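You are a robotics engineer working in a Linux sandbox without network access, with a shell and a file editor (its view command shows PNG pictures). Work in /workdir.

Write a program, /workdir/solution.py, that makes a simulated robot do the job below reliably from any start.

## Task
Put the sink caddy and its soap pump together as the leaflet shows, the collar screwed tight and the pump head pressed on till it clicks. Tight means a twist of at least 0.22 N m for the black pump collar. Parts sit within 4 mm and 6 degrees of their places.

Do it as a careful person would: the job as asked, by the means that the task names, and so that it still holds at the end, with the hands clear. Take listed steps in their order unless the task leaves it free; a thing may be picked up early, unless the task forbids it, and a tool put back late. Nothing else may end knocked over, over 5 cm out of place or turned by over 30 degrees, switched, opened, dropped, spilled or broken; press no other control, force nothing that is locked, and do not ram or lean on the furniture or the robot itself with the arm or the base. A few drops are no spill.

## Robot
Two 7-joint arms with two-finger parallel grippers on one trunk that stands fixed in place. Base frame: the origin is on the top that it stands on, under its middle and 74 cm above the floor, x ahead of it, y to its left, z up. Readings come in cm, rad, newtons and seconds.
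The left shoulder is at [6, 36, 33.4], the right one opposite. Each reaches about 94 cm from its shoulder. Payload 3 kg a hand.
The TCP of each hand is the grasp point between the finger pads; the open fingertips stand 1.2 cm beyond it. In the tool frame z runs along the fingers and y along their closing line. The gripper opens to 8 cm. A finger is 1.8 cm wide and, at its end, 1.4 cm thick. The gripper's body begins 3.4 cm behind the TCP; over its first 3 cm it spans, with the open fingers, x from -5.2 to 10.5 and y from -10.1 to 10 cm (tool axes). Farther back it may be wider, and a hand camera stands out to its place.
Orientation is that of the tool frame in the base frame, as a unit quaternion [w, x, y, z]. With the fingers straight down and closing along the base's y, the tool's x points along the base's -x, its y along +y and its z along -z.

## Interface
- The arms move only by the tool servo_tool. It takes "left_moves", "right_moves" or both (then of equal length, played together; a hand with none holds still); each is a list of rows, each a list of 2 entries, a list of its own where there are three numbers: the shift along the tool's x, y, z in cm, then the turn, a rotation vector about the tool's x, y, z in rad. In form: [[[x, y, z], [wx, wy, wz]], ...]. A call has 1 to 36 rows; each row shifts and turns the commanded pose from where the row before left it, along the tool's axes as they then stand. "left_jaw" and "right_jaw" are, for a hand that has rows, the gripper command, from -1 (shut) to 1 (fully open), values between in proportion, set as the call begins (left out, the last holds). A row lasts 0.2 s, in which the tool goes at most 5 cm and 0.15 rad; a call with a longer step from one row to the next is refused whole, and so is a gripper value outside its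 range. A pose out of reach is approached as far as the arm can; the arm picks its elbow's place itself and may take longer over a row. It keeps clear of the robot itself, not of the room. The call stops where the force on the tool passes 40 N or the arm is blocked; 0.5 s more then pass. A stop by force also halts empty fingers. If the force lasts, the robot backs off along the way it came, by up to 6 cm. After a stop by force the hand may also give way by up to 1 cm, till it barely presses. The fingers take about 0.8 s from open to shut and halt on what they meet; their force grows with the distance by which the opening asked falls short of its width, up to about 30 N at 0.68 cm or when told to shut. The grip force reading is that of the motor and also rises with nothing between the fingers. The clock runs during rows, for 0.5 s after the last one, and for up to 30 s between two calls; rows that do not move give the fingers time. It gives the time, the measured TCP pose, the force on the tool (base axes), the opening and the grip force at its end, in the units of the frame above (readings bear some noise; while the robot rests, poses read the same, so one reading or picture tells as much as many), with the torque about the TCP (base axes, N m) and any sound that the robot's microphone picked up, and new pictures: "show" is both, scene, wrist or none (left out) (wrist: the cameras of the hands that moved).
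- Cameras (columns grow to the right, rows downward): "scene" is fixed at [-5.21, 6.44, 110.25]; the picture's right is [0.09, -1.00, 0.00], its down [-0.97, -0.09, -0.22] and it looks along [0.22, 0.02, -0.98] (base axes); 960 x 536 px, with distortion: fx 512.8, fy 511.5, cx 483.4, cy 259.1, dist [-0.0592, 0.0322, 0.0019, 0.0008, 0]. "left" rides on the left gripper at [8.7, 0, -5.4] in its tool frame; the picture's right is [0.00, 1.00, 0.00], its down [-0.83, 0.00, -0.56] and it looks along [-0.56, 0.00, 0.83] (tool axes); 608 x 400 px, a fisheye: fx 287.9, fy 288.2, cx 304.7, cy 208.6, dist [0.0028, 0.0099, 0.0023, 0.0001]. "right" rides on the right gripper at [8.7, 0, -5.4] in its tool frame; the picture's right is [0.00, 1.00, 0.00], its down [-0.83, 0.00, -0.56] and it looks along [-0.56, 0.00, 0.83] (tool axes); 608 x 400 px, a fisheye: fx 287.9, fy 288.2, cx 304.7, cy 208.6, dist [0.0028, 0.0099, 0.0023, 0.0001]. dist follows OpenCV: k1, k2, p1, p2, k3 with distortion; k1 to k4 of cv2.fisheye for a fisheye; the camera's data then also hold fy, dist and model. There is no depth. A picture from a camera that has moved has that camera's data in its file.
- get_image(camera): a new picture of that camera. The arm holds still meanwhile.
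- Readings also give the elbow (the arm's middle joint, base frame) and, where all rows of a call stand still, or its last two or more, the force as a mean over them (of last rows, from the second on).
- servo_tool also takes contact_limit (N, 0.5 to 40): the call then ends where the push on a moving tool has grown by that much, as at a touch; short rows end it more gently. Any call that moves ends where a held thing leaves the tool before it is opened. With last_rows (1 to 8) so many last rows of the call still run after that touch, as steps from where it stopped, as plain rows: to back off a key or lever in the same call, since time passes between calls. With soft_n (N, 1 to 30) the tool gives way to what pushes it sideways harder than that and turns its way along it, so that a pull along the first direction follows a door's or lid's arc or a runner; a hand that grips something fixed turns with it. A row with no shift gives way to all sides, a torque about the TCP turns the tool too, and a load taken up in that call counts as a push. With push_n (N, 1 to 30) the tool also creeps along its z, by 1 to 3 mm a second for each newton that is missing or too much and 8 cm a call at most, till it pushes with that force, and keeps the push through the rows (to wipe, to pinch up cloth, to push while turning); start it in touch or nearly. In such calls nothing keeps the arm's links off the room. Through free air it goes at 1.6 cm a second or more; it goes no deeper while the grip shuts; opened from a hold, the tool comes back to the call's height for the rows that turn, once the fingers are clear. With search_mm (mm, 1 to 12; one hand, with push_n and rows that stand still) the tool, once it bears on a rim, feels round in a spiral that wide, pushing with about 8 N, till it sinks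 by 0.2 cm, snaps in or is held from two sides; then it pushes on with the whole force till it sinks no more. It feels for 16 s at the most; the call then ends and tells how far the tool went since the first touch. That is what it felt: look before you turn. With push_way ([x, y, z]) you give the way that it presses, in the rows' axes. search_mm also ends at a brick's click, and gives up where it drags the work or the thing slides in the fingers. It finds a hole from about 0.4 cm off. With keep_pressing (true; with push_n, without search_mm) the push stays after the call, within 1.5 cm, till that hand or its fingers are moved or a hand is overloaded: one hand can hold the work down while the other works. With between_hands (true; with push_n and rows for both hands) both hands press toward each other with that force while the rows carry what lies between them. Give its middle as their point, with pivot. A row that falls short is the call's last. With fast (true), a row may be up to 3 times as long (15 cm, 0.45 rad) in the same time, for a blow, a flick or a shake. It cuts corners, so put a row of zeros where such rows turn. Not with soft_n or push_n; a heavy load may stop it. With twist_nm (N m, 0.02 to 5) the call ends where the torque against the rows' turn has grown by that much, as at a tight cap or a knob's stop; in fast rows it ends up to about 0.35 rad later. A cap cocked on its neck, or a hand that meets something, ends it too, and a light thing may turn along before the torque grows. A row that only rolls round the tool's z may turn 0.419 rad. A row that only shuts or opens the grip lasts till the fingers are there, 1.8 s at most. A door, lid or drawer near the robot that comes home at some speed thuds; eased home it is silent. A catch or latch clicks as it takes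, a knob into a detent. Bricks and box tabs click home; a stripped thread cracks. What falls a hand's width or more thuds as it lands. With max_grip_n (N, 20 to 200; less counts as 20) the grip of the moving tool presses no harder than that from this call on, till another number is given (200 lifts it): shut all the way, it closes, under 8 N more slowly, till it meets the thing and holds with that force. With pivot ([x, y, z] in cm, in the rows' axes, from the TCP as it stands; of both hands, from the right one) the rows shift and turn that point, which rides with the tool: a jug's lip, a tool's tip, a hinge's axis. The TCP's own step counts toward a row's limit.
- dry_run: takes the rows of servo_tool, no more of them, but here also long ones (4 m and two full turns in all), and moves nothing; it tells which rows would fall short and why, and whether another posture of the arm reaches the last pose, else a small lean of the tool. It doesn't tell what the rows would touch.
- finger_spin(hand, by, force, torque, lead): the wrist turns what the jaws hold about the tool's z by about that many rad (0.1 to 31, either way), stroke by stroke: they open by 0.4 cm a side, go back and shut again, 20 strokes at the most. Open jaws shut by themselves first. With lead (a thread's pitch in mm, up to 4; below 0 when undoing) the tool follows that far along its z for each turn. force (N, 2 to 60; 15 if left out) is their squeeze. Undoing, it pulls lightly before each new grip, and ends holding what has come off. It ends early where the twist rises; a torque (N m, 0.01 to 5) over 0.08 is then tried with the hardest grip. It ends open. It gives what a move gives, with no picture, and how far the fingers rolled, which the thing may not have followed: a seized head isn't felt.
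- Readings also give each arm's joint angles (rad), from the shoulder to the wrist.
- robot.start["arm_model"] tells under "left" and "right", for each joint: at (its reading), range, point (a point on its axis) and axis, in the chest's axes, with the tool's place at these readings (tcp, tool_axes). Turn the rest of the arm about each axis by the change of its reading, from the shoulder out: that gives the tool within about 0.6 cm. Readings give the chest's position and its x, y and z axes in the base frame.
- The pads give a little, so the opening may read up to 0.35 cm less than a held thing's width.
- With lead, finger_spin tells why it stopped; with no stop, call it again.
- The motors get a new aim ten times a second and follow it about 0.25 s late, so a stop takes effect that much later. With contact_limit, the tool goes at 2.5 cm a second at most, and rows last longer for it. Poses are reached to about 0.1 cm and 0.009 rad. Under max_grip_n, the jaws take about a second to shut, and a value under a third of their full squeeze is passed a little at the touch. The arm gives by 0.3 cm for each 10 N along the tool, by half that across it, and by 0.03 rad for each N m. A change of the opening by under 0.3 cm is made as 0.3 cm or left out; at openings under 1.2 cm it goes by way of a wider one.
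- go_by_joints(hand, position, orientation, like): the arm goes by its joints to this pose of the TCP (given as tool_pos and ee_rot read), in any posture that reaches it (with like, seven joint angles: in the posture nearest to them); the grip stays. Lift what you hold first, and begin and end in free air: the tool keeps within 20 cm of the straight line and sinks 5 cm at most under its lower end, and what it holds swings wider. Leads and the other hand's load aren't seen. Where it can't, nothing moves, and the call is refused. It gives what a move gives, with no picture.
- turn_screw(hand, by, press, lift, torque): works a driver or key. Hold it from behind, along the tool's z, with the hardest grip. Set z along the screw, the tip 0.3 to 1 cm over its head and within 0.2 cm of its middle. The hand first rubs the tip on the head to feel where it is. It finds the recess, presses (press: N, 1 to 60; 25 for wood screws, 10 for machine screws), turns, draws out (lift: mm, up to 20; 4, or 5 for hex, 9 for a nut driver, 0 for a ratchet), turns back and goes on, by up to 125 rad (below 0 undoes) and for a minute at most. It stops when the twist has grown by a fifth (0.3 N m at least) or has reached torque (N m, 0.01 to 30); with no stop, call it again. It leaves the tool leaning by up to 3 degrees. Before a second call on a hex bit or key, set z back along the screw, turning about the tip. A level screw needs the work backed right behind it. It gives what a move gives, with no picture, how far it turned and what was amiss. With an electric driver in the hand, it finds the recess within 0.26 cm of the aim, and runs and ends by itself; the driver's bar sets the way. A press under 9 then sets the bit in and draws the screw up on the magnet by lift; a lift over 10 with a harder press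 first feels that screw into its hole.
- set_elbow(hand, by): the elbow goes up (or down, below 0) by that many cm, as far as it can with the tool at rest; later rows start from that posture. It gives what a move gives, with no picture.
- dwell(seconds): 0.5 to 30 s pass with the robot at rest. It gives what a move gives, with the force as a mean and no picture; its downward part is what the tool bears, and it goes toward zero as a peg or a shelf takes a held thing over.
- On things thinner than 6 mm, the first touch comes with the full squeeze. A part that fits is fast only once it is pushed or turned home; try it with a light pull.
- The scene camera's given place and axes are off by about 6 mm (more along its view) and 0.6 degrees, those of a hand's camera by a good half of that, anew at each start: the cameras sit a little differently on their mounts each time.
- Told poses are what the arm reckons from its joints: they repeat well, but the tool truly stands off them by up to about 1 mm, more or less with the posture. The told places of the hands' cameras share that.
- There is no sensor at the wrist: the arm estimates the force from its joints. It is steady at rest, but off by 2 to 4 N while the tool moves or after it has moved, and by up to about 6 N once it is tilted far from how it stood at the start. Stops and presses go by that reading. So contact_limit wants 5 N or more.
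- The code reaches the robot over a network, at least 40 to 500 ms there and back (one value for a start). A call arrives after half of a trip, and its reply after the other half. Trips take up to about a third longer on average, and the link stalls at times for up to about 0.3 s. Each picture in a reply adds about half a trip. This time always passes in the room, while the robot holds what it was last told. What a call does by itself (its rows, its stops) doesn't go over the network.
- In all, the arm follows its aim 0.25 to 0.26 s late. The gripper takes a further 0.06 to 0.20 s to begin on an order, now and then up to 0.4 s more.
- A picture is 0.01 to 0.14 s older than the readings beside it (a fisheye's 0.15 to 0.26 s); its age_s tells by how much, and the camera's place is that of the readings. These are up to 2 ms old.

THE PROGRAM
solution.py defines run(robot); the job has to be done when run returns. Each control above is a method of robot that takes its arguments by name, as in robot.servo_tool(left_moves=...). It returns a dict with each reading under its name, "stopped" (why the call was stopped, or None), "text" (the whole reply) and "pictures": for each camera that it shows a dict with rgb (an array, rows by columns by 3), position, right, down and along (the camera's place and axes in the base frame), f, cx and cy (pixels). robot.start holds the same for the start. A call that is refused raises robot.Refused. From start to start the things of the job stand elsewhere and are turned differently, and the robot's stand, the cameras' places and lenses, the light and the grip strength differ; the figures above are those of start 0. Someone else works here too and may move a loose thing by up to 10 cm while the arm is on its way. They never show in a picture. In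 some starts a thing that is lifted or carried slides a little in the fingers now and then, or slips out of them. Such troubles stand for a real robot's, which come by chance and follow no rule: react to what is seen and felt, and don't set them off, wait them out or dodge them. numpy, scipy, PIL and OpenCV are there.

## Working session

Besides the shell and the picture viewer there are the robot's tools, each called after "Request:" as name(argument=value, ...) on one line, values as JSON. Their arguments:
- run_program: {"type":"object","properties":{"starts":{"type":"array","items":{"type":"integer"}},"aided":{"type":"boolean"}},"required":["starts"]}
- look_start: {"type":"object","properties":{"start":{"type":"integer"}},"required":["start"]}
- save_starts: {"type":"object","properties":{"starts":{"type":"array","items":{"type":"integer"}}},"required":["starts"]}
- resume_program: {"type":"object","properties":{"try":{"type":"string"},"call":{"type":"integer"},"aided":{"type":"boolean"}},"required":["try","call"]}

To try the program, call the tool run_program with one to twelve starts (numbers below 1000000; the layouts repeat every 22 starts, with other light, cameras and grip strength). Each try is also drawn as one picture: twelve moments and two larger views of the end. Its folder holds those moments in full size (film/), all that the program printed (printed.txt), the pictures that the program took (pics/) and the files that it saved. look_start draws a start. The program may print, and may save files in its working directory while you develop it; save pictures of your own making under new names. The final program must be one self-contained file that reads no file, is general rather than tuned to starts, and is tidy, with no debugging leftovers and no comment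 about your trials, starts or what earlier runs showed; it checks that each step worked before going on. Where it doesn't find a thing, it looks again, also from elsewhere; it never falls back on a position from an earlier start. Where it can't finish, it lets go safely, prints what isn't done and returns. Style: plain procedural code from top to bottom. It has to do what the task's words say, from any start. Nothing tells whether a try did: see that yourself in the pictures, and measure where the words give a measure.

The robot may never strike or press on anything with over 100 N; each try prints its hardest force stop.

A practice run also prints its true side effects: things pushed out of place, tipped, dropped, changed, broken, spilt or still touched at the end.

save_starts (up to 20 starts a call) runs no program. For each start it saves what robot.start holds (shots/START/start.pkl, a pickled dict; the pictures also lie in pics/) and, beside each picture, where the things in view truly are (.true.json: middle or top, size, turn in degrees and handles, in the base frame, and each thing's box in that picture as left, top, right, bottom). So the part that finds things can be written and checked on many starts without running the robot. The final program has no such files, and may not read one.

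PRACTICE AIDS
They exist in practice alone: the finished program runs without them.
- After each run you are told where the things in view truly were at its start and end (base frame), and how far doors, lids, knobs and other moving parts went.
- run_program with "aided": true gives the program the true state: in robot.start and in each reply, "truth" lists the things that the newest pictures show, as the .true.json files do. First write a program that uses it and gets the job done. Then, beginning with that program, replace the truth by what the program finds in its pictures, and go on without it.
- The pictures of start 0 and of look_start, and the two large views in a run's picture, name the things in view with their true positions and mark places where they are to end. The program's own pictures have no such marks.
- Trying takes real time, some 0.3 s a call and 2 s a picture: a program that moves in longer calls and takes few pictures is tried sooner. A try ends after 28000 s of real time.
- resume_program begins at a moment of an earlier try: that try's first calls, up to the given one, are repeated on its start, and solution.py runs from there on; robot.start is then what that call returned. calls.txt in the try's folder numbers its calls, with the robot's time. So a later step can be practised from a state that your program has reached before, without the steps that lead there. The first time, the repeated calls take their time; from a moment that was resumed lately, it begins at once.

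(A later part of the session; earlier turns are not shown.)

```bash
cd /workdir; cat src/75_stock* src/80_handle*
```

```text
# ---------------------------------------------------------------- keeping track of the things

PUMP = ('bottle', 'barrel', 'ball', 'spring', 'plunger', 'collar', 'head')
CADDY = ('post 1', 'post 2', 'rail', 'cup', 'grid', 'stone', 'brush')
CLEAREST_FIRST = ('barrel', 'post 1', 'post 2', 'rail', 'cup', 'grid', 'brush', 'stone', 'collar', 'spring', 'plunger', 'bottle', 'head', 'ball')
# What the left hand's camera looks at, from the base's middle (x, y, bearing, slope, distance); the right one mirrors it.
TOUR = ((-14, 31, 180, 78, 32), (-2, 38, 90, 55, 38), (10, 31, 0, 65, 34), (17, 18, -35, 55, 34),
        (-8, 16, -120, 65, 32), (0, 0, -90, 55, 28), (0, 0, 0, 75, 28), (0, 0, 70, 60, 28))
STEADY = [0.04] * 3 + [0.001] * 3
UNSURE = [0.12] * 3 + [0.002] * 3


def hands_for(spot):
    return HANDS if spot[1] > 0 else HANDS[::-1]


def nudges(views, spread):
    return [loosen([view], 'nudge', np.zeros(3), spread) for view in views]


def rise(height):
    """Keep the hands above this height from now on."""
    for hand in HANDS:
        lowest = moved(tool_now(hand), box_corners(*hand_boxes(gap_now(hand))))[:, 2].min()
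        way = [shift(Z * up) @ world.aims[hand] for up in np.linspace(0, height + 1 - lowest, 8)]
        if lowest < height and hand_room(way, gap_now(hand), around(hand))[1:].min() > 0.5:
            servo(hand, way[-1:], 2.0)
    world.floor = height


def survey():
    """Views of the whole table."""
    views = []
    for hand, side in zip(HANDS, (1, -1)):
        park(OTHER[hand])
        for x, y, bearing, slope, far in TOUR:
            views += glance(hand, world.origin + [x, side * y, 1], from_bearing(side * bearing, slope), distances=(far, far + 6), content=0)
    park(HANDS[1])
    return views


def look_round(name, spot, distances, count):
    """Views of the spot from different sides."""
    views = []
    for hand in hands_for(spot):
        if not views and not held_by(hand):
            if not held_by(OTHER[hand]):
                park(OTHER[hand])
            for _ in range(count):
                views += glance(hand, spot, from_afresh(views, spot), distances=distances, ignore=[name], content=0)
    return views


def look_closely(thing):
    """The thing as it is found in views from near."""
    world.things[thing.name], world.floor = thing, world.lowest
    views = look_round(thing.name, middle_of(thing), tuple(max(far, 4 * thing.shape.radius) for far in (17, 21, 26)), 2)
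    return search(thing.name, views, middle_of(thing), 1 + thing.shape.radius, thing.pose) if views else variant(thing, belief=0.0)


def find(name):
    """Look for a thing afresh, first round where it was and then all over the table; every find is looked at from near."""
    best = variant(world.things[name], belief=0.0)
    spot, world.decoys = middle_of(best) * [1, 1, 0], []
    for reach in (14, 60, 60):
        world.things.pop(name, None)
        rise(max(world.lowest, min(14, 2 * best.shape.radius + 2)))
        views = survey() if reach > 20 else look_round(name, spot + Z * 2, (28, 34), 3)
        for _ in range(3 if views else 0):
            thing = search(name, views, world.origin if reach > 20 else spot, reach)
            if thing.belief < 0.15:
                break
            world.decoys.append((name, middle_of(thing)))
            decoys, world.decoys = world.decoys, []
            best = max(best, look_closely(thing), key=lambda find: find.belief)
            world.decoys = decoys
            if best.belief > (0.42 if reach < 20 else 0.32):
                world.things[name], world.decoys = best, []
                return best
    world.things[name], world.floor, world.decoys = variant(best, belief=0.0), world.lowest, []
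    raise Trouble(f'the {name} is not to be found')


def find_base():
    """A first idea of where the base is: from the fixed camera or, failing that, from the hands'."""
    ahead = np.array([32.0, 0, 0])
    views = [take_view('scene')]
    for hand in (*HANDS, None):
        base = search('base', views, ahead, 30)
        if base.belief > 0.3:
            return base
        if hand:
            views = [view for view in views if view.hand] + glance(hand, ahead, from_bearing(0, 75), distances=(42, 48))
            park(hand)
    raise Trouble('the base is not to be found')


def find_plates(views):
    """Find the base and the boards, and learn from them how the hands' cameras sit on their mounts."""
    things, support = world.things, {name: 0.0 for name in LEVELS}
    for _ in range(2):
        for name, side, reach in (('base', 0, 6), ('pump board', 30, 18), ('caddy board', -30, 18)):
            if support[name] < 0.55:
                things[name] = search(name, views, world.origin + Y * side, reach, things['base'].pose if name == 'base' else None)
        plates = [things[name] for name in LEVELS]
        loose = [loosen_thing(plate, [1, 1, 0.03, 0.001, 0.001, 0.03]) for plate in plates]
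        loose += [loosen([world.mounts], hand, world.lenses[hand][:3, 3], [0.3] * 3 + [0.006] * 3) for hand in HANDS]
        adjust(plates, views, loose + nudges(views, STEADY), (8, 5, 3, 2))
        support = {plate.name: edge_support(plate, views)[0] for plate in plates}
        note('plates', *[(t.name, middle_of(t), round(support[t.name], 2), tr(t.name)) for t in plates])  # DEV
        if min(support.values()) > 0.55:
            return
    if min(support.values()) < 0.25:
        raise Trouble('the base and the boards are not clear to see')


def take_stock():
    """Find everything."""
    things = world.things
    for hand in HANDS[::-1]:
        park(hand)
    things['base'] = find_base()
    world.origin, world.floor, world.lowest = things['base'].pose[:3, 3] * [1, 1, 0], 15.0, 15.0
    views = survey()
    find_plates(views)
    world.origin = things['base'].pose[:3, 3] * [1, 1, 0]
    leaflet, spot = make_thing('leaflet', np.eye(4)), world.origin + X * 30
    chosen = [view for side in (-15, 15) for view in best_views(views, spot + [-8, side, 3], 3)]
    prepare(leaflet, chosen)
    if match_at(leaflet, chosen, rest_poses(leaflet, spot), square(14, 0.5)) > 0.3:
        things['leaflet'] = leaflet
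    note('leaflet', 'leaflet' in things, middle_of(leaflet), edge_support(leaflet, chosen), tr('leaflet'))  # DEV
    for name in CLEAREST_FIRST:
        things[name] = search(name, views, things[BOARDS[name in CADDY]].pose[:3, 3], 32)
    del views, chosen
    for name in CLEAREST_FIRST:
        if things[name].belief < 0.3:
            find(name)
    world.floor = world.lowest = 0.0


def follow_base(views):
    """The base is loose: find where it has slid to, with all that is built on it."""
    base = world.things['base']
    before, was = base.pose, edge_support(base, views)
    adjust([base], views, [loosen_thing(base, [0.4, 0.4, 0.001, 0.0001, 0.0001, 0.02])] + nudges(views, STEADY), (10, 6, 4, 2.5, 1.5))
    support, length = edge_support(base, views)
    note('base', middle_of(base), turn_of(base.pose)[2] / DEG, was[0], support, length, tr('base'))  # DEV
    if support < 0.3 and length > 200:
        found = search('base', views, before[:3, 3], 12)
        world.things['base'], base.pose = base, found.pose if found.belief > 0.35 else before
    for name in world.built:
        world.things[name].pose = base.pose @ inverse(before) @ world.things[name].pose


# ---------------------------------------------------------------- picking up and setting in

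def grip_of(thing):
    """How the thing is held now."""
    return Record(pose=inverse(thing.pose), width=thing.width)


def matched(thing, pose):
    """Of the poses in which the thing looks as it does in this one, the one that is turned least from how it is now."""
    now, count = pose_of(thing), HOLDS[thing.kind][0]
    if thing.kind == 'ball':
        return shift(moved(pose, thing.shape.middle) - middle_of(thing)) @ now
    if count <= 4:
        return min(pose @ alike(thing), key=lambda other: np.linalg.norm(turn_of(other @ inverse(now))))
    pose = min(pose @ alike(thing)[::count], key=lambda other: angle_between(other[:3, 2], now[:3, 2]))
    now = turn(turn_between(now[:3, 2], pose[:3, 2])) @ now
    return shift((pose - now)[:3, 3]) @ now


def farthest(thing, one, other):
    """How far the thing's points are apart, at most, in two poses."""
    points = thing.shape.middle[None] if thing.kind == 'ball' else thing.rough.cloud
    return np.linalg.norm(moved(one, points) - moved(other, points), axis=1).max()


def onto(thing, pose):
    """The tool's pose that puts the held thing there."""
    return matched(thing, pose) @ inverse(thing.pose)


def confirm(thing, views):
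    """Fit the thing in these views of it; it has to be about where it was thought to be."""
    prepare(thing, views)
    before, lean = thing.pose, 0.02
    spread = [0.4, 0.4, 0.06, lean, lean, 0.001 if HOLDS[thing.kind][0] > 4 and abs(thing.pose[2, 2]) > 0.7 else 0.1]
    adjust([thing], views, [loosen_thing(thing, spread)] + nudges(views, STEADY), (8, 5, 3, 2, 1.5))
    if thing.kind == 'post':
        find_hole(thing, views, 25)
    seen = belief(thing, views)
    dev_fit('confirm', [thing], views, None, seen, thing.belief)  # DEV
    if seen < (0.12 if thing.kind == 'ball' else np.clip(0.55 * thing.belief, 0.2, 0.38)):
        thing.pose, thing.belief = before, 0.0
        raise Trouble(f'the {thing.name} is not where it was')
    if farthest(thing, thing.pose, before) > 1:
        raise Trouble(f'the {thing.name} lies differently')


def pick(thing, plan):
    """Take the thing as planned and lift it."""
    hand, grip, views = plan.hand, plan.grip, []
    thing.pose = thing.pose @ plan.turn
    make_way(hand, plan.pick.joints)
    set_jaws(hand, max(grip.open, gap_now(hand)))
    travel(hand, plan.pick.chain[0], plan.pick.joints[0])
    set_jaws(hand, grip.open)
    for back in (2.5, 0):
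        views.append(take_view(hand))
        confirm(thing, views[-2:])
        glide(hand, [thing.pose @ grip.pose @ shift(-Z * back)], 0.8 if back else 0.4, contact_limit=9)
    set_jaws(hand, 0)
    note('gripped', thing.name, gap_now(hand), grip.width, force_now(hand))  # DEV
    if abs(gap_now(hand) - grip.width + 0.12) > 0.35:
        set_jaws(hand, grip.open)
        thing.belief = 0.0
        raise Trouble(f'the {thing.name} was not gripped')
    off = inverse(tool_now(hand)) @ thing.pose @ grip.pose
    thing.pose = shift(off[:3, 3] * [1, 0, 1]) @ turn(turn_of(off) * Y) @ inverse(grip.pose)
    thing.hand, thing.width, thing.taken, thing.awkward = hand, gap_now(hand) + 0.12, thing.pose, False
    lift = plan.pick.chain[2] @ inverse(plan.pick.chain[1])
    glide(hand, [shift(Z * 1.0) @ world.aims[hand], lift @ world.aims[hand]])
    check_held(thing)


def check_held(thing):
    if gap_now(thing.hand) < thing.width - 0.6:
        raise Trouble(f'the {thing.name} slipped out')


def in_hand_spread(thing):
    return [0.1, 0.04, 0.1, 0.015, 0.06, 0.06 if thing.kind == 'head' else 0.015]


def possible_slides(thing):
    """Shifts after which the thing is still between the pads, but for those that the hand's camera could hardly see."""
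    slides = square(1.8, 0.15)[:, [0, 2, 1]]
    points = moved(thing.taken, thing.shape.cloud)
    touching = points[np.abs(points[:, 1]) > thing.width / 2 - 0.15][:, ::2]
    ray = unit(world.lenses[thing.hand][:3, 3])
    possible = np.abs(slides @ ray) < 1.6 * np.abs(slides @ np.cross(ray, Y)) + 0.05
    if len(touching):
        possible &= cdist(-slides[:, ::2], touching - [0, 0.2], 'chebyshev').min(axis=1) < 0.8
    return np.vstack([np.zeros(3), slides[possible]])


def find_in_hand(thing, views):
    """Find how the thing sits between the fingers, where it may have slid or turned since it was taken."""
    check_held(thing)
    tool, free, slides, tries = tool_now(thing.hand), variant(thing, hand=None), possible_slides(thing), []
    prepare(free, views)
    for angle in np.arange(-4, 5) * min(0.14, 0.7 / thing.shape.radius) if thing.kind != 'ball' else [0]:
        free.pose = tool @ turn(Y * angle) @ thing.taken
        scores = stroke_share(free, views, slides @ tool[:3, :3].T, with_neighbours([free]))
        scores *= (1 - 0.05 * np.linalg.norm(slides, axis=1) - 0.2 * abs(angle))
        tries.append((scores.max(), shift(slides[scores.argmax()]) @ turn(Y * angle) @ thing.taken))
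    fits, starts = [], [thing.taken]
    for pose in [thing.pose] + [pose for _, pose in sorted(tries, key=lambda entry: -entry[0])[:2]]:
        if all(farthest(thing, pose, other) > 0.3 for other in starts):
            starts.append(pose)
    for thing.pose in starts:
        adjust([thing], views, [loosen_thing(thing, in_hand_spread(thing))], (5, 3, 2))
        fits.append((np.mean([edge_support(thing, [view])[0] for view in views]) - 0.08 * bool(fits), thing.pose))
    note('in hand', thing.name, *[(round(s, 2), moved(p, thing.shape.middle) - moved(thing.taken, thing.shape.middle), round(turn_of(p @ inverse(thing.taken))[1] / DEG)) for s, p in fits])  # DEV
    thing.pose = max(fits, key=lambda entry: entry[0])[1]


def bring(thing, seat_of):
    """Carry the held thing to just before its seat; the arm's postures for setting it in are returned."""
    hand = thing.hand
    for there in (False, True):
        view = take_view(hand)
        find_in_hand(thing, [view])
        if there:
            follow_base([view])
        seat = seat_of(thing.name)
        chains, costs = place_options(thing, grip_of(thing), seat, make_scene([thing.name], seat.on))
        costs += 3 * there * np.linalg.norm(turn_of(chains[:, 0] @ inverse(tool_now(hand))), axis=1)
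        place = best_chain(hand, chains, costs, around(hand))
        if not np.isfinite(place.cost):
            thing.awkward = True
            raise Trouble(f'the {thing.name} cannot be set in as it is held')
        make_way(hand, place.joints)
        if there and np.abs(place.joints[0] - joints_now(hand)).max() < 0.6 and np.abs(place.chain[0] - tool_now(hand)).max() < 2.5:
            glide(hand, [place.chain[0]], contact_limit=9)
        else:
            travel(hand, place.chain[0], place.joints[0])
    return place.joints


def measure(thing, targets, point, views):
    """Fit the held thing and, round the point, the things that it is to go into; these move as one."""
    find_in_hand(thing, views)
    lean = {'post': 0.015, 'base': 0.0005}.get(targets[0].kind, 0.002)
    loose = [loosen(targets, 'pose', point, [0.1, 0.1, 0.02, lean, lean, 0.003]),
             *nudges([view for view in views if view.hand != thing.hand], UNSURE)]
    adjust(targets, views, loose, (10, 6), point)
    adjust([thing, *targets], views, loose + [loosen_thing(thing, in_hand_spread(thing))], (4, 3, 2, 1.5), point)
    dev_fit('both', [thing, *targets], views, point)  # DEV


def line_up(thing, seat_of, gate, postures):
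    """Hold the thing just before the gate, in line with it as both hands' cameras see it."""
    hand, observer = thing.hand, OTHER[thing.hand]
    seat = seat_of(thing.name)
    glide(hand, [shift(-seat.way * (gate.depth + 1.1)) @ onto(thing, seat.pose)], 0.6, contact_limit=8)
    point = moved(seat.pose, Z * gate.height) - seat.way * gate.depth
    options = dict(ignore=[thing.name, *seat.on], others=postures)
    views = []
    if thing.kind == 'rail':
        views += glance(observer, point, from_aside(X, seat.way, 0.9), content=0.5, **options)
    ray = unit(point - (camera_pose(views[0]) if views else tool_now(hand) @ world.lenses[hand])[:3, 3])
    aside = glance(observer, point, from_aside(ray, seat.way), **options)
    for _ in range(4):
        measure(thing, [world.things[name] for name in gate.targets], point, [take_view(hand), *views, *aside])
        seat = seat_of(thing.name)
        goal = shift(-seat.way * (gate.depth + 0.5)) @ onto(thing, seat.pose)
        miss = moved(goal @ thing.pose, Z * gate.height) - moved(pose_of(thing), Z * gate.height)
        note('miss', thing.name, miss)  # DEV
        glide(hand, [goal], 0.3, contact_limit=8)
        if np.linalg.norm(np.cross(miss, seat.way)) < gate.slack:
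            return
        aside = [take_view(observer)] if aside else []
        views = []


def slide(thing, seat, depth, force=10):
    """Move the held thing on till it is depth cm from its seat, feeling for the hole if it meets a rim; False if it sticks.

    A collar that is nearly down may have caught its thread, and would take the bottle along if it were drawn back."""
    hand = thing.hand
    tool = shift(-seat.way * depth) @ onto(thing, seat.pose)
    stop = servo(hand, [tool], 0.15 if np.linalg.norm((tool - tool_now(hand))[:3, 3]) < 5 else 0.3, contact_limit=7)
    short = (tool - tool_now(hand))[:3, 3] @ seat.way
    note('slid', thing.name, stop, 'short', short, force_now(hand), (tool_now(hand) - tool)[:3, 3])  # DEV
    check_held(thing)
    if short > (0.45 if thing.kind == 'collar' else 0.3) and seat.way[2] < -0.9:
        servo(hand, [], still=2, push_n=force, search_mm=4, push_way=(seat.way @ tool_now(hand)[:3, :3]).tolist())
        short = (tool - tool_now(hand))[:3, 3] @ seat.way
        note('searched', world.reply['stopped'], 'short', short, force_now(hand), (tool_now(hand) - tool)[:3, 3], dev_text())  # DEV
        check_held(thing)
    return short < (1.0 if thing.kind == 'collar' else 0.3)


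def let_go(thing):
    hand = thing.hand
    thing.hand, thing.pose = None, pose_of(thing)
    set_jaws(hand, min(8, thing.width + 1.0))
    glide(hand, [world.aims[hand] @ shift(-Z * 2), world.aims[hand] @ shift(-Z * BACK_OFF)])


def recover():
    """After a trouble: note what has been lost, and draw empty hands back from things."""
    world.floor = world.lowest
    for hand in HANDS:
        servo(hand, [], still=1)
        for thing in held_by(hand):
            if gap_now(hand) < thing.width - 0.6:
                thing.hand, thing.pose, thing.belief = None, pose_of(thing), 0.0
                set_jaws(hand, min(8, thing.width + 1))
        ways = [world.aims[hand], world.aims[hand] @ shift(-Z * 5), shift(Z * 5) @ world.aims[hand]]
        room = hand_room(ways, gap_now(hand), around(hand), load_of(hand))
        if not held_by(hand) and room[0] < 2 and room[1:].max() > room[0]:
            servo(hand, [ways[1 if room[1] > room[2] - 1 else 2]], 1.0, contact_limit=12)
```

```bash
cd /workdir; cat src/85_places* src/90_steps*; cat dev/main.py dev/harness.py
```

```text
# ---------------------------------------------------------------- where the leaflet wants the things

# For each thing: what it rests on and where, in the base's axes; how far above that it is let go, how deep it has then
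# gone in, and how much sooner it may be let go.
PLACES = {
    'bottle': ('base', (D['bx'], D['by'], 0.63), 0, 1.77, 0.4),
    'barrel': ('bottle', (0, 0, 1.0), 0, 10.6, 0.8),
    'ball': ('barrel', (0, 0, 7.0), 4.8, 0, 0.4),
    'spring': ('barrel', (0, 0, 8.4), 2.3, 1.1, 0.6),
    'plunger': ('barrel', (0, 0, 10.6), 0, 1.2, 0.6),
    'collar': ('barrel', (0, 0, 9.4), 0.9, 4.6, 0.2),
    'head': ('collar', (0, 0, 4.35), 0, 1.15, 0),
    'post 1': ('base', (D['sx'], D['sy1'], 0.4), 0, 2.0, 0.4),
    'post 2': ('base', (D['sx'], D['sy2'], 0.4), 0, 2.0, 0.4),
    'cup': ('base', (D['cx'], D['cy'], 1.1), 0, 1.3, 0.4),
    'grid': ('base', (D['gx'], D['gy'], 1.86), 0, 0.5, 0.2),
    'stone': ('base', (D['gx'], D['gy'], 3.2), 0, 0.5, 0.2),
    'brush': ('cup', (0, 0, 0.4), 0, 3.6, 0.6)}
RAIL_IN = 18.37
LAY_ROLL = 33 * DEG


def place_of(name):
    """The pose in which the thing is to end."""
    things = world.things
    if name == 'rail':
        far, near = (moved(things[post].pose, Z * D['oz']) for post in ('post 1', 'post 2'))
        return shift(near + unit(far - near) * (RAIL_IN - D['ow'])) @ turn(turn_between(Z, near - far))
    parent, offset = PLACES[name][:2]
    pose = things['base'].pose.copy()
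    pose[:3, 3] = things[parent].pose[:3, 3] + pose[:3, :3] @ offset
    return pose


def seat_of(name):
    """Where and how the thing is let go. The rail leaves no room for an upright hand, so grid and stone are laid in aslant."""
    place = place_of(name)
    if name == 'rail':
        return make_seat(place, RAIL_IN, ['post 1', 'post 2'], -place[:3, 2])
    parent, _, lift, depth, early = PLACES[name]
    if name in ('grid', 'stone'):
        half, back, up = (D['gw'], 0.65, 0.6) if name == 'grid' else (D['ew'], -0.65, -0.1)
        place = place @ shift(-half - back, 0, up) @ turn(-Y * LAY_ROLL) @ shift(half, 0, 0)
    return make_seat(shift(Z * lift) @ place, depth, [parent, 'grid'] if name in CADDY else [parent, *PUMP], early=early)


def setting_hands(name):
    """The hands that may set the thing in, the better one first; the rail's has to leave room for the other's camera."""
    return HANDS if name in PUMP else ('right',) if name == 'rail' else HANDS[::-1]


def gates_of(name):
    """The narrow places on the way in: how far from the seat, which height of the thing enters what, and the slack there."""
    if name == 'rail':
        return [Record(depth=depth, height=0, targets=[post], slack=0.15)
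                for depth, post in ((RAIL_IN, 'post 2'), (RAIL_IN - D['sy1'] + D['sy2'], 'post 1'))]
    parent, _, _, depth, _ = PLACES[name]
    height = D['tz'] if name == 'barrel' else 0
    targets = [other for other in world.built if other in PUMP and other not in ('ball', 'spring')] if name in PUMP[1:] else [parent]
    return [Record(depth=depth - height, height=height, targets=targets, slack=0.25 if name in ('grid', 'stone', 'brush') else 0.12)]


def misfit(thing):
    """How far the thing's middle is from its place, in the base's axes, and by what angle it is turned from it."""
    place = place_of(thing.name)
    offset = (middle_of(thing) - moved(place, thing.shape.middle)) @ world.things['base'].pose[:3, :3]
    return offset, np.linalg.norm(turn_of(matched(thing, place) @ inverse(pose_of(thing))))


def views_of(point, ignore):
    """A view of the point by each hand, from where it is if that will do."""
    views = []
    for hand in sorted(HANDS, key=lambda hand: np.linalg.norm(tool_now(hand)[:3, 3] - point)):
        views += glance(hand, point, from_afresh(views, point), ignore=ignore, content=6)
    return views


def fit_at_place(name, lifts=(0,)):
    """Look at the thing with both hands' cameras and fit it at its place, or as it was let go; returns its misfit."""
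    thing = world.things[name]
    top = moved(place_of(name), thing.shape.middle) + Z * thing.shape.middle[2] * 0.8 * (name != 'rail')
    views = views_of(top, [name, *seat_of(name).on])
    follow_base(views)
    prepare(thing, views)
    starts = [shift(Z * lift) @ matched(thing, place_of(name)) for lift in lifts] + [thing.pose]
    fits, lean = [], min(0.05, 0.15 / thing.shape.radius)
    for thing.pose in starts:
        adjust([thing], views, [loosen_thing(thing, [0.2, 0.2, 0.2, lean, lean, 0.06])] + nudges(views, STEADY), (5, 3, 2, 1.5))
        fits.append((belief(thing, views) * (0.9 if fits else 1), thing.pose))
    thing.belief, thing.pose = max(fits, key=lambda entry: entry[0])
    dev_fit('after', [thing], views, top, np.array([fit[0] for fit in fits]), *misfit(thing))  # DEV
    return misfit(thing) if thing.belief > 0.2 else (np.full(3, np.inf), np.inf)


def in_bore(name):
    """Whether the ball or the spring is seen deep in the barrel, from straight above."""
    thing, mouth = world.things[name], moved(world.things['barrel'].pose, Z * D['yz'])
    thing.pose = place_of(name)
    hand = min(HANDS, key=lambda hand: np.linalg.norm(tool_now(hand)[:3, 3] - mouth))
    views = glance(hand, mouth, lambda rays: 300 * angle_between(rays, -Z) ** 2, distances=(13, 15), ignore=PUMP, content=0)
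    if views:
        prepare(thing, views)
        dev_fit('bore', [world.things['barrel']], views, mouth, belief(thing, views), world.heard, size=1.6)  # DEV
    return 'thud' not in world.heard


def in_place(name):
    """Whether the thing is seen to sit in its place; the collar need not be screwed down yet."""
    if name in ('ball', 'spring'):
        return in_bore(name)
    offset, angle = fit_at_place(name, {'collar': (0.9, 0), 'head': (0, 0.8), 'grid': (0, 0.5)}.get(name, (0,)))
    for _ in range(3 if name in ('grid', 'stone') else 0):
        if -2 < offset[0] < 0.1 and abs(offset[1]) < 0.5 and angle < 0.3 and (offset[0] < -0.18 or offset[2] > 0.18 or angle > 3.5 * DEG):
            push_back(world.things[name], max(-offset[0], 0.1))
            offset, angle = fit_at_place(name)
    if name == 'collar':
        return np.linalg.norm(offset[:2]) < 0.4 and -0.3 < offset[2] < 1.9 and angle < 10 * DEG
    if name == 'head':
        return np.linalg.norm(offset[:2]) < 0.45 and -0.4 < offset[2] < 1.1 and angle < 0.6
    return np.linalg.norm(offset[:2]) < (0.32 if name == 'stone' else 0.45) and abs(offset[2]) < 0.35 and angle < 5 * DEG


# ---------------------------------------------------------------- the steps

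def come_down(tools, gap, skip):
    """Bring a hand, open by gap, down to one of these poses; the hand is returned."""
    chains = np.stack([shift(Z * 6) @ tools, tools], axis=1)
    costs = np.where(hand_room(tools, gap, obstacles(skip)) > 0.1, 0.0, np.inf)
    ways = {hand: best_chain(hand, chains, costs, obstacles()) for hand in HANDS}
    hand = min(HANDS, key=lambda hand: ways[hand].cost + 0.05 * np.linalg.norm((tool_now(hand) - tools[0])[:3, 3]))
    if not np.isfinite(ways[hand].cost):
        raise Trouble(f'no hand gets at the {skip[0]}')
    make_way(hand, ways[hand].joints)
    travel(hand, ways[hand].chain[0], ways[hand].joints[0])
    set_jaws(hand, gap)
    glide(hand, [ways[hand].chain[1]], 0.6, contact_limit=9)
    return hand


def push_back(thing, distance):
    """Push the grid or the stone toward the posts with the outside of an open finger."""
    base = world.things['base'].pose
    points = moved(inverse(base) @ thing.pose, thing.shape.cloud)
    middle = moved(inverse(base), middle_of(thing))
    face, tip = middle[0] - np.ptp(thing.shape.cloud[:, 0]) / 2, 2.7 if thing.kind == 'grid' else 3.9
    start = min(points[:, 0].min(), face) - 0.5
    hand = come_down(np.array([base @ shift(start - 5.34, middle[1], tip + 1.2) @ fingers_down(yaw * DEG) for yaw in (90, 270)]), 8, [thing.name])
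    before = world.aims[hand]
    stop = servo(hand, [shift(base[:3, 0] * (face + distance - start)) @ before], 0.1, contact_limit=6)
    note('pushed', thing.name, distance, stop, force_now(hand))  # DEV
    thing.pose = shift(base[:3, 0] * distance) @ thing.pose
    servo(hand, [before], 0.5)
    glide(hand, [shift(Z * 6) @ before])


def tighten_collar():
    """Screw the collar down till the twist rises; one that binds before it is down is undone a little first."""
    collar = world.things['collar']
    for attempt in range(4):
        place = place_of('collar')
        lowest = place[2, 3] + 2.65
        spot = [*collar.pose[:2, 3] * 0.5 + place[:2, 3] * 0.5, max(collar.pose[2, 3] + 2.3, lowest)]
        hand = come_down(np.array([shift(spot) @ fingers_down(yaw * DEG) for yaw in range(0, 360, 30)]), 5.5, ['collar'])
        park(OTHER[hand])
        tight = False
        for by in [-3.0] * (attempt > 0 and collar.pose[2, 3] > place[2, 3] + 0.35) + [6.3] * 6:
            take_in(world.robot.finger_spin(hand=hand, by=by, force=20, torque=0.3, lead=3.0 * np.sign(by)))
            world.aims[hand] = tool_now(hand)
            note('spin', tool_now(hand)[:3, 3], gap_now(hand), dev_text())  # DEV
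            tight = by > 0 and 'rose to the torque' in world.reply['text']
            if tight:
                break
            if tool_now(hand)[2, 3] < lowest:
                servo(hand, [shift(Z * (lowest - tool_now(hand)[2, 3])) @ tool_now(hand)])
        set_jaws(hand, 6)
        glide(hand, [shift(Z * BACK_OFF) @ tool_now(hand)])
        offset, angle = fit_at_place('collar', (0, 0.45, 0.9))
        if tight and abs(offset[2]) < 0.3 and angle < 6 * DEG:
            return
        if np.linalg.norm(offset) > 2:
            break
    raise Trouble('the collar does not go tight')


def finish_head():
    """Press the head till it has clicked, and turn its spout to the front."""
    head = world.things['head']
    for _ in range(5):
        offset, _ = misfit(head)
        twist = turn_of(place_of('head') @ inverse(head.pose))[2]
        spot = moved(place_of('head'), Z * offset[2])
        if 'snap' not in world.heard and offset[2] > 0.15:
            hand = come_down(np.array([shift(spot + Z * 4.1) @ fingers_down(yaw * DEG) for yaw in range(0, 360, 45)]), 0, ['head'])
            servo(hand, [shift(-Z * 2.2) @ world.aims[hand]], 0.1, contact_limit=28)
            note('pressed', world.reply['stopped'], force_now(hand), world.heard)  # DEV
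        elif abs(twist) > 3.5 * DEG:
            yaw = turn_of(head.pose)[2]
            hand = come_down(np.array([shift(spot + Z * 1.8) @ fingers_down(yaw + side) for side in (0, np.pi)]), 4.2, ['head'])
            set_jaws(hand, 0)
            servo(hand, [turn_about(spot, Z * twist) @ world.aims[hand]], still=2)
            set_jaws(hand, 4.2)
        else:
            return
        glide(hand, [shift(Z * BACK_OFF) @ tool_now(hand)])
        if np.linalg.norm(fit_at_place('head', (0, 0.8))[0]) > 1.3:
            break
    raise Trouble('the head does not sit right')


def went_through(thing, gate):
    """Feed the rail's tip into a post's hole; False if it pushes the post instead."""
    seat, post = seat_of('rail'), world.things[gate.targets[0]]
    free = slide(thing, seat, gate.depth - 0.9)
    views, before, fits = [take_view(OTHER[thing.hand])], post.pose, []
    for push in (0, 0.45, 0.9):
        post.pose = turn_about(before[:3, 3] + Z, np.cross(Z, seat.way) * push / 10.6) @ before
        adjust([post], views, [loosen([post], 'pose', moved(post.pose, Z * D['oz']), [0.1, 0.1, 0.02, 0.02, 0.02, 0.002])], (3, 2, 1.5))
        fits.append((edge_support(post, views)[0], (moved(post.pose, Z * D['oz']) - moved(before, Z * D['oz'])) @ seat.way))
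    dev_fit('through', [post], views, None, np.array(fits).ravel())  # DEV
    post.pose = before
    return free and max(fits, key=lambda entry: entry[0])[1] < 0.6


def set_in(thing):
    """Take the held thing to its seat and let it go there."""
    hand, name = thing.hand, thing.name
    postures = bring(thing, seat_of)
    for gate in gates_of(name):
        for attempt in range(3):
            line_up(thing, seat_of, gate, postures)
            seat = seat_of(name)
            earlies = np.arange(0, seat.early + 0.01, 0.1)
            tools = [shift(-seat.way * early) @ onto(thing, seat.pose) for early in earlies]
            early = earlies[np.argmax(np.minimum(hand_room(tools, min(8, thing.width + 1), around(hand)), 0.08))]
            world.heard = ''
            if went_through(thing, gate) if name == 'rail' else slide(thing, seat, 0.8 if name == 'head' else early):
                break
        else:
            servo(hand, [shift(-seat.way * (seat.depth + 2)) @ onto(thing, seat.pose)], 0.5)
            raise Trouble(f'the {name} does not go in')
    if name == 'rail':
        slide(thing, seat, 0)
    if name == 'head':
        servo(hand, [shift(-Z * 0.55) @ onto(thing, seat.pose)], 0.08, contact_limit=22)
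        note('pressed', world.reply['stopped'], force_now(hand), world.heard, pose_of(thing)[:3, 3] - seat.pose[:3, 3])  # DEV
        servo(hand, [onto(thing, seat.pose) if 'snap' in world.heard else tool_now(hand)], 0.2)
    let_go(thing)


def spare_seats(thing):
    """Seats on a free patch of the table, for each way in which the thing can rest."""
    spots = world.origin + square(36, 2)
    spots = spots[on_table(spots)]
    room = np.minimum(obstacles([thing.name]).query(spots + Z * 0.5)[0], np.hypot(spots[:, 0] + 1, spots[:, 1]) - 8)
    spot = spots[np.argmax(np.minimum(room, thing.shape.radius + 7) - 0.15 * np.linalg.norm(spots - world.origin + X * 14, axis=1))]
    return [make_seat(shift(Z * 0.1) @ settle(thing, shift(spot) @ turn(Z * yaw * DEG) @ lying @ shift(-thing.shape.weight)), 0, early=0.4)
            for lying, _ in ways_to_rest(thing) for yaw in (0, 90, 180, 270)]


def set_aside(thing):
    """Set the thing down on the table, so that it can be taken from there to its seat."""
    for seat in spare_seats(thing):
        later = variant(thing, hand=None, pose=seat.pose)
        if thing.hand:
            chains, costs = place_options(thing, grip_of(thing), seat, make_scene([thing.name]))
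            plan = np.isfinite(best_chain(thing.hand, chains, costs, around(thing.hand)).cost)
        else:
            plan = plan_move(thing, seat, hands_for(middle_of(thing)), 2)
        if plan and plan_move(later, seat_of(thing.name), setting_hands(thing.name), 1):
            note('aside', thing.name, seat.pose[:3, 3], seat.pose[:3, 2])  # DEV
            if not thing.hand:
                pick(thing, plan)
            bring(thing, lambda _: seat)
            servo(thing.hand, [onto(thing, seat.pose)], 0.3, contact_limit=7)
            thing.belief = 0.0
            return let_go(thing)
    raise Trouble(f'there is no way to grip the {thing.name}')


def install(name):
    """Fetch the thing and put it in its place, trying again after every trouble."""
    for attempt in range(10):
        thing = world.things[name]
        try:
            if thing.hand is None:
                thing = find(name) if thing.belief < 0.25 else thing
                plan = plan_move(thing, seat_of(name), setting_hands(name))
                note('plan', name, plan and (plan.hand, round(plan.cost, 1), plan.grip.pose[:3, 3], plan.grip.pose[:3, 2], plan.pick.joints[0]))  # DEV
                if plan is None:
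                    set_aside(thing)
                    continue
                pick(thing, plan)
            elif thing.awkward:
                set_aside(thing)
                continue
            set_in(thing)
        except Trouble as trouble:
            print(f'{name}: {trouble}'[:90])
            note('TROUBLE', name, trouble)  # DEV
            recover()
        thing = world.things[name]
        if thing.hand is None and np.linalg.norm((middle_of(thing) - moved(place_of(name), thing.shape.middle))[:2]) < 3 and in_place(name):
            return
    raise Trouble(f'the {name} does not get into its place')


def build():
    for name in PUMP + CADDY:
        if name not in world.built:
            dev_mark(name)  # DEV
            install(name)
            if name == 'collar':
                tighten_collar()
            if name == 'head':
                finish_head()
            if name in PUMP[1:-1]:
                world.things[name].pose = matched(world.things[name], place_of(name))
            if name == 'barrel':  # DEV
                in_bore('barrel')  # DEV
            world.built.append(name)


def clear_hands():
    """Set down whatever is still held, and take both hands away from the work."""
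    for hand in sorted(HANDS, key=lambda hand: tool_now(hand)[2, 3]):
        for _ in range(3):
            try:
                for thing in held_by(hand):
                    servo(hand, [shift(-Z * tool_now(hand)[2, 3]) @ world.aims[hand]], 0.4, contact_limit=7)
                    let_go(thing)
                park(hand)
            except Trouble:
                recover()


def run(robot):
    wake(robot)
    try:
        take_stock()
        build()
        print('The caddy and its pump are put together.')
    except Trouble as trouble:
        print(f"Giving up, as {trouble}. Not done: {', '.join(name for name in PUMP + CADDY if name not in world.built)}.")
    clear_hands()
_run,_take_stock,_wake,_install=run,take_stock,wake,install
try: MODE=json.load(open('/workdir/modes.json')).get(os.getcwd().split('start')[-1].split('_')[0],'')
except Exception: MODE=''
def wake(robot):
    DEV.resumed=dev_resume(robot)
    if not DEV.resumed:
        _wake(robot);DEV.truth=truth_list(robot.start.get('truth') or [])
def take_stock():
    if not DEV.resumed: _take_stock()
class Abort(Exception): pass
_note=note
DEV.ntrouble=0
def note(*a):
    _note(*a)
    if a[0]=='TROUBLE':
        DEV.ntrouble+=1
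        if DEV.ntrouble>=int(json.load(open('/workdir/modes.json')).get('max',99)): raise Abort('too many troubles')
if MODE in('pump','caddy'):
    import inspect
    _names=PUMP if MODE=='pump' else CADDY
    def build(_b=build):
        global PUMP,CADDY
        class Only(tuple):
            def __add__(s,o): return _names
        PUMP=Only(PUMP);_b()
def keepout(robot,hand):
    _wake(robot);rng=np.random.default_rng(len(hand));out=[];side=1 if hand=='left' else -1
    for h in HANDS[::-1]: park(h)
    world.origin=np.array([60.,0,0]);world.things['leaflet']=make_thing('leaflet',shift(200,0,0));world.floor=12.5;tree=obstacles()
    t0=time.time();k=0
    while time.time()-t0<1300 and k<70:
        own=k%6!=5;axis=world.arms[hand if own else OTHER[hand]].point[0]*[1,1,0]
        b=side*(rng.uniform(-70,75) if own else rng.uniform(0,80))*DEG;rad=np.array([np.cos(b),np.sin(b),0])
        yaw=rng.uniform(0,2*np.pi);pitch=rng.choice([0,0,15,-15,30,-30,45,-45])*DEG
        T=shift(axis+rad*rng.uniform(21,25)+Z*rng.uniform(14.5,19))@fingers_down(yaw,pitch)
        if hand_room([T],4,tree)[0]<0.3: continue
        q,c=postures(hand,np.array([[shift(-rad*6)@T if own else shift(-rad*2)@T,T]]),tree)
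        if not np.isfinite(c[0]): continue
        try: travel(hand,T,q[0,1])
        except Trouble as e: note('no',e);continue
        k+=1;set_jaws(hand,rng.choice([3,8]));rec=dict(T=T,q0=joints_now(hand),gap=gap_now(hand),dry=[],own=own,other=joints_now(OTHER[hand]))
        for z in (1.5,5,9,14):
            A=shift(Z*(z-T[2,3]))@T;B=shift(-rad*16)@A
            r=robot.dry_run(**{hand+'_moves':[row_between(T,A)]+[row_between(blend(A,B,j/8),blend(A,B,(j+1)/8)) for j in range(8)]});rec['dry'].append((A,B,r['text']))
        servo(hand,[shift(-rad*14)@T],1.0);rec.update(q=joints_now(hand),tool=tool_now(hand),text=world.reply['text']);world.aims[hand]=tool_now(hand)
        servo(hand,[T],2.0);out.append(rec);pickle.dump(dict(out=out,arms=world.arms),open('keep.pkl','wb'))
def run(robot):
    try:
        if MODE in HANDS: keepout(Spy(robot),MODE)
        else: _run(Spy(robot))
    except Exception: _note(traceback.format_exc());print(traceback.format_exc()[-300:])
    note('END cpu %.0f'%time.process_time());print('t %.0f cpu %.0f calls %d'%(world.reply['t'],time.process_time(),DEV.calls))
import pickle, time, glob, os, json, traceback
np.set_printoptions(precision=2, suppress=True, linewidth=220)
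DEV = Record(n=0, calls=0, t0=time.time(), truth={}, fits=0)
NAMES={'square soap bottle':'bottle','white pump barrel':'barrel','steel valve ball':'ball','pump spring':'spring','pump plunger':'plunger','square rail post':'post','steel cloth rail':'rail','slatted drip grid':'grid','scouring stone':'stone','orange brush cup':'cup','wooden palm brush':'brush','black pump collar':'collar','steel pump head':'head','caddy leaflet':'leaflet','blue pump board':'pump board','blue caddy board':'caddy board','green caddy base':'base'}
def note(*a):
    a=[round(float(x),2) if isinstance(x,(float,np.floating)) else x for x in a]
    print('[%d t%.0f r%.0f]'%(DEV.calls,world.reply['t'],time.time()-DEV.t0),*a,file=open('log.txt','a'))
def dev_text():
    import re
    t=world.reply['text'];return ' | '.join(l for l in t.split('\n') if not re.match(r'(left_|right_|chest|t:|truth)',l))[:500]
class Spy:
    def __init__(s,robot): s.r=robot;s.Refused=robot.Refused;s.start=robot.start
    def __getattr__(s,k):
        f=getattr(s.r,k)
        def call(**kw):
            try: r=f(**kw)
            except s.Refused as e:
                note('REFUSED',k,str(e)[:100],kw.get('hand'),joints_now(kw.get('hand','left')),np.array(kw.get('like',[0])));raise
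            DEV.calls+=1
            if r.get('truth'):
                new=truth_list(r['truth'])
                for n,t in new.items():
                    old=DEV.truth.get(n)
                    if old and n[:4]!='post' and n!=getattr(DEV,'step',0) and np.abs(np.subtract(old['centre'],t['centre'])).max()>0.45: note('MOVED',n,old['centre'],t['centre'],t['tilt'])
                DEV.truth.update(new)
            if r.get('stopped') and 'contact_limit' not in kw: note('STOP',k,r['stopped'][:150])
            if 'leant' in r.get('text',''): note('LEANT',[l for l in r['text'].split('\n') if 'leant' in l])
            for key in r:
                if 'heard' in key and r[key]: note('SOUND',k,r[key])
            return r
        return call
def truth_list(truth):
    out={}
    for t in truth:
        n=NAMES.get(t['name'])
        if n=='post': n='post 2' if 'post 1' in out else 'post 1'
        if n: out[n]=t
    return out
def tr(*names):
    return ' '.join('%s=%s y%s t%s'%(n,DEV.truth[n]['centre'],DEV.truth[n]['yaw'],DEV.truth[n]['tilt']) for n in names if n in DEV.truth)
def truth_things(truth):
    out={}
    for n,t in truth.items():
        th=make_thing(n,np.eye(4))
        R=turn(Z*(t['yaw']+90)*DEG)
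        if t['tilt']>60 and n!='ball': R=turn(Z*(t['yaw']+90)*DEG)@turn(-Y*np.pi/2)
        th.pose=shift(t['centre'])@R@shift(-th.shape.middle)
        out[n]=th
    return out
def slim(view):
    v=Record(**vars(view));v.image=np.clip(v.image,0,255).astype(np.uint8);v.slopes=v.colours=v.wide=None;return v
def things_state():
    return {n:{k:v for k,v in vars(t).items() if k not in('shape','rough')} for n,t in world.things.items()}
def dev_view(view):
    view.id=DEV.calls
    pickle.dump(dict(view=slim(view),things=things_state(),mounts=world.mounts,truth=dict(DEV.truth)),open('w%04d.pkl'%DEV.calls,'wb'))
def dev_fit(tag,things,views,point=None,*extra,size=4.5):
    ims=[]
    for view in views[-3:]:
        c=moved(parent_pose(things[0],view)@things[0].pose,things[0].shape.middle) if point is None else point
        r=things[0].shape.radius+1 if point is None else size
        uv=project(view,c);h=int(np.clip(r/np.linalg.norm(camera_pose(view)[:3,3]-c)*290,24,199))
        x,y=np.clip(uv-h,0,[608-2*h,400-2*h]).astype(int);im=view.image[y:y+2*h,x:x+2*h].astype(np.float32);sc=400/(2*h)
        im=cv2.resize((np.clip(im/np.percentile(im,99.5),0,1)**0.8*255).astype(np.uint8),(400,400),interpolation=cv2.INTER_CUBIC)
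        for t in things:
            s=outline(t,view,with_neighbours(things))
            if len(s[0]):
                for u,v in (project(view,moved(parent_pose(t,view)@t.pose,s[0]))-[x,y]+0.5)*sc-0.5: cv2.circle(im,(int(u*4),int(v*4)),4,(255,0,255) if t is things[0] else (0,255,255),-1,cv2.LINE_AA,2)
        ims.append(im[::-1,::-1])
    im=np.ascontiguousarray(np.hstack(ims));cv2.putText(im,'%d %s %s'%(DEV.calls,tag,things[0].name),(4,16),0,0.55,(255,255,0),2)
    cv2.imwrite('f%04d_%s.jpg'%(DEV.calls,tag),im[...,::-1])
    note(tag,*['%s %s s%.2f'%(t.name,moved(pose_of(t),t.shape.middle),edge_support(t,views,things)[0])+(' lean%s'%(pose_of(t)[:2,2]/DEG)) for t in things],*extra,'TRUE',tr(*[t.name for t in things]))
def dev_mark(tag):
    DEV.step=tag
    w={k:v for k,v in vars(world).items() if k not in('robot','things','reply')}
    pickle.dump(dict(w=w,things=things_state(),reply={k:v for k,v in world.reply.items() if k!='pictures'},calls=DEV.calls,truth=DEV.truth,tag=tag),open('ck_%04d.pkl'%DEV.calls,'wb'))
    note('=== MARK',tag)
def dev_restore(file):
    c=pickle.load(open(file,'rb'));vars(world).update(c['w']);world.reply=c['reply'];DEV.calls=c['calls'];DEV.truth=c['truth']
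    world.things={}
    for n,d in c['things'].items():
        world.things[n]=make_thing(n,d['pose']);vars(world.things[n]).update(d)
    return c['tag']
def dev_resume(robot):
    """True if this is a resumed try (state comes from /workdir/resume.txt)."""
    if 'arm_model' in robot.start and robot.start.get('t',0)==0: return None
    tag=dev_restore(open('/workdir/resume.txt').read().strip());world.robot=robot
    note('resumed',tag,robot.start.get('t'),world.reply['t'])
    return tag
def truth_world():
    T=truth_things(DEV.truth)
    if 'pump board' not in T: T['pump board']=make_thing('pump board',T['barrel'].pose@shift(-8.5,7.2,-0.8))
    if 'caddy board' not in T: T['caddy board']=make_thing('caddy board',T['post 1'].pose@turn(-Z*np.pi/2)@shift(-9.5,-6.2,-1.0))
    if 'base' not in T:
        m=(T['pump board'].pose[:3,3]+T['caddy board'].pose[:3,3])/2-[2.8,0,0]
        T['base']=make_thing('base',shift(29 if m[0]<31.5 else 34,round((m[1]-0.8)/5)*5+0.8,0))
    world.things=T;b=T['base'].pose[:3,3];world.origin=b*[1,1,0]
def one_thread():
    import ctypes
    cv2.setNumThreads(1)
        lib=ctypes.CDLL(l)
        for n in ('openblas_set_num_threads','scipy_openblas_set_num_threads64_','scipy_openblas_set_num_threads','openblas_set_num_threads64_'):
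            if hasattr(lib,n): getattr(lib,n)(1)
try: one_thread()
except Exception: pass
```

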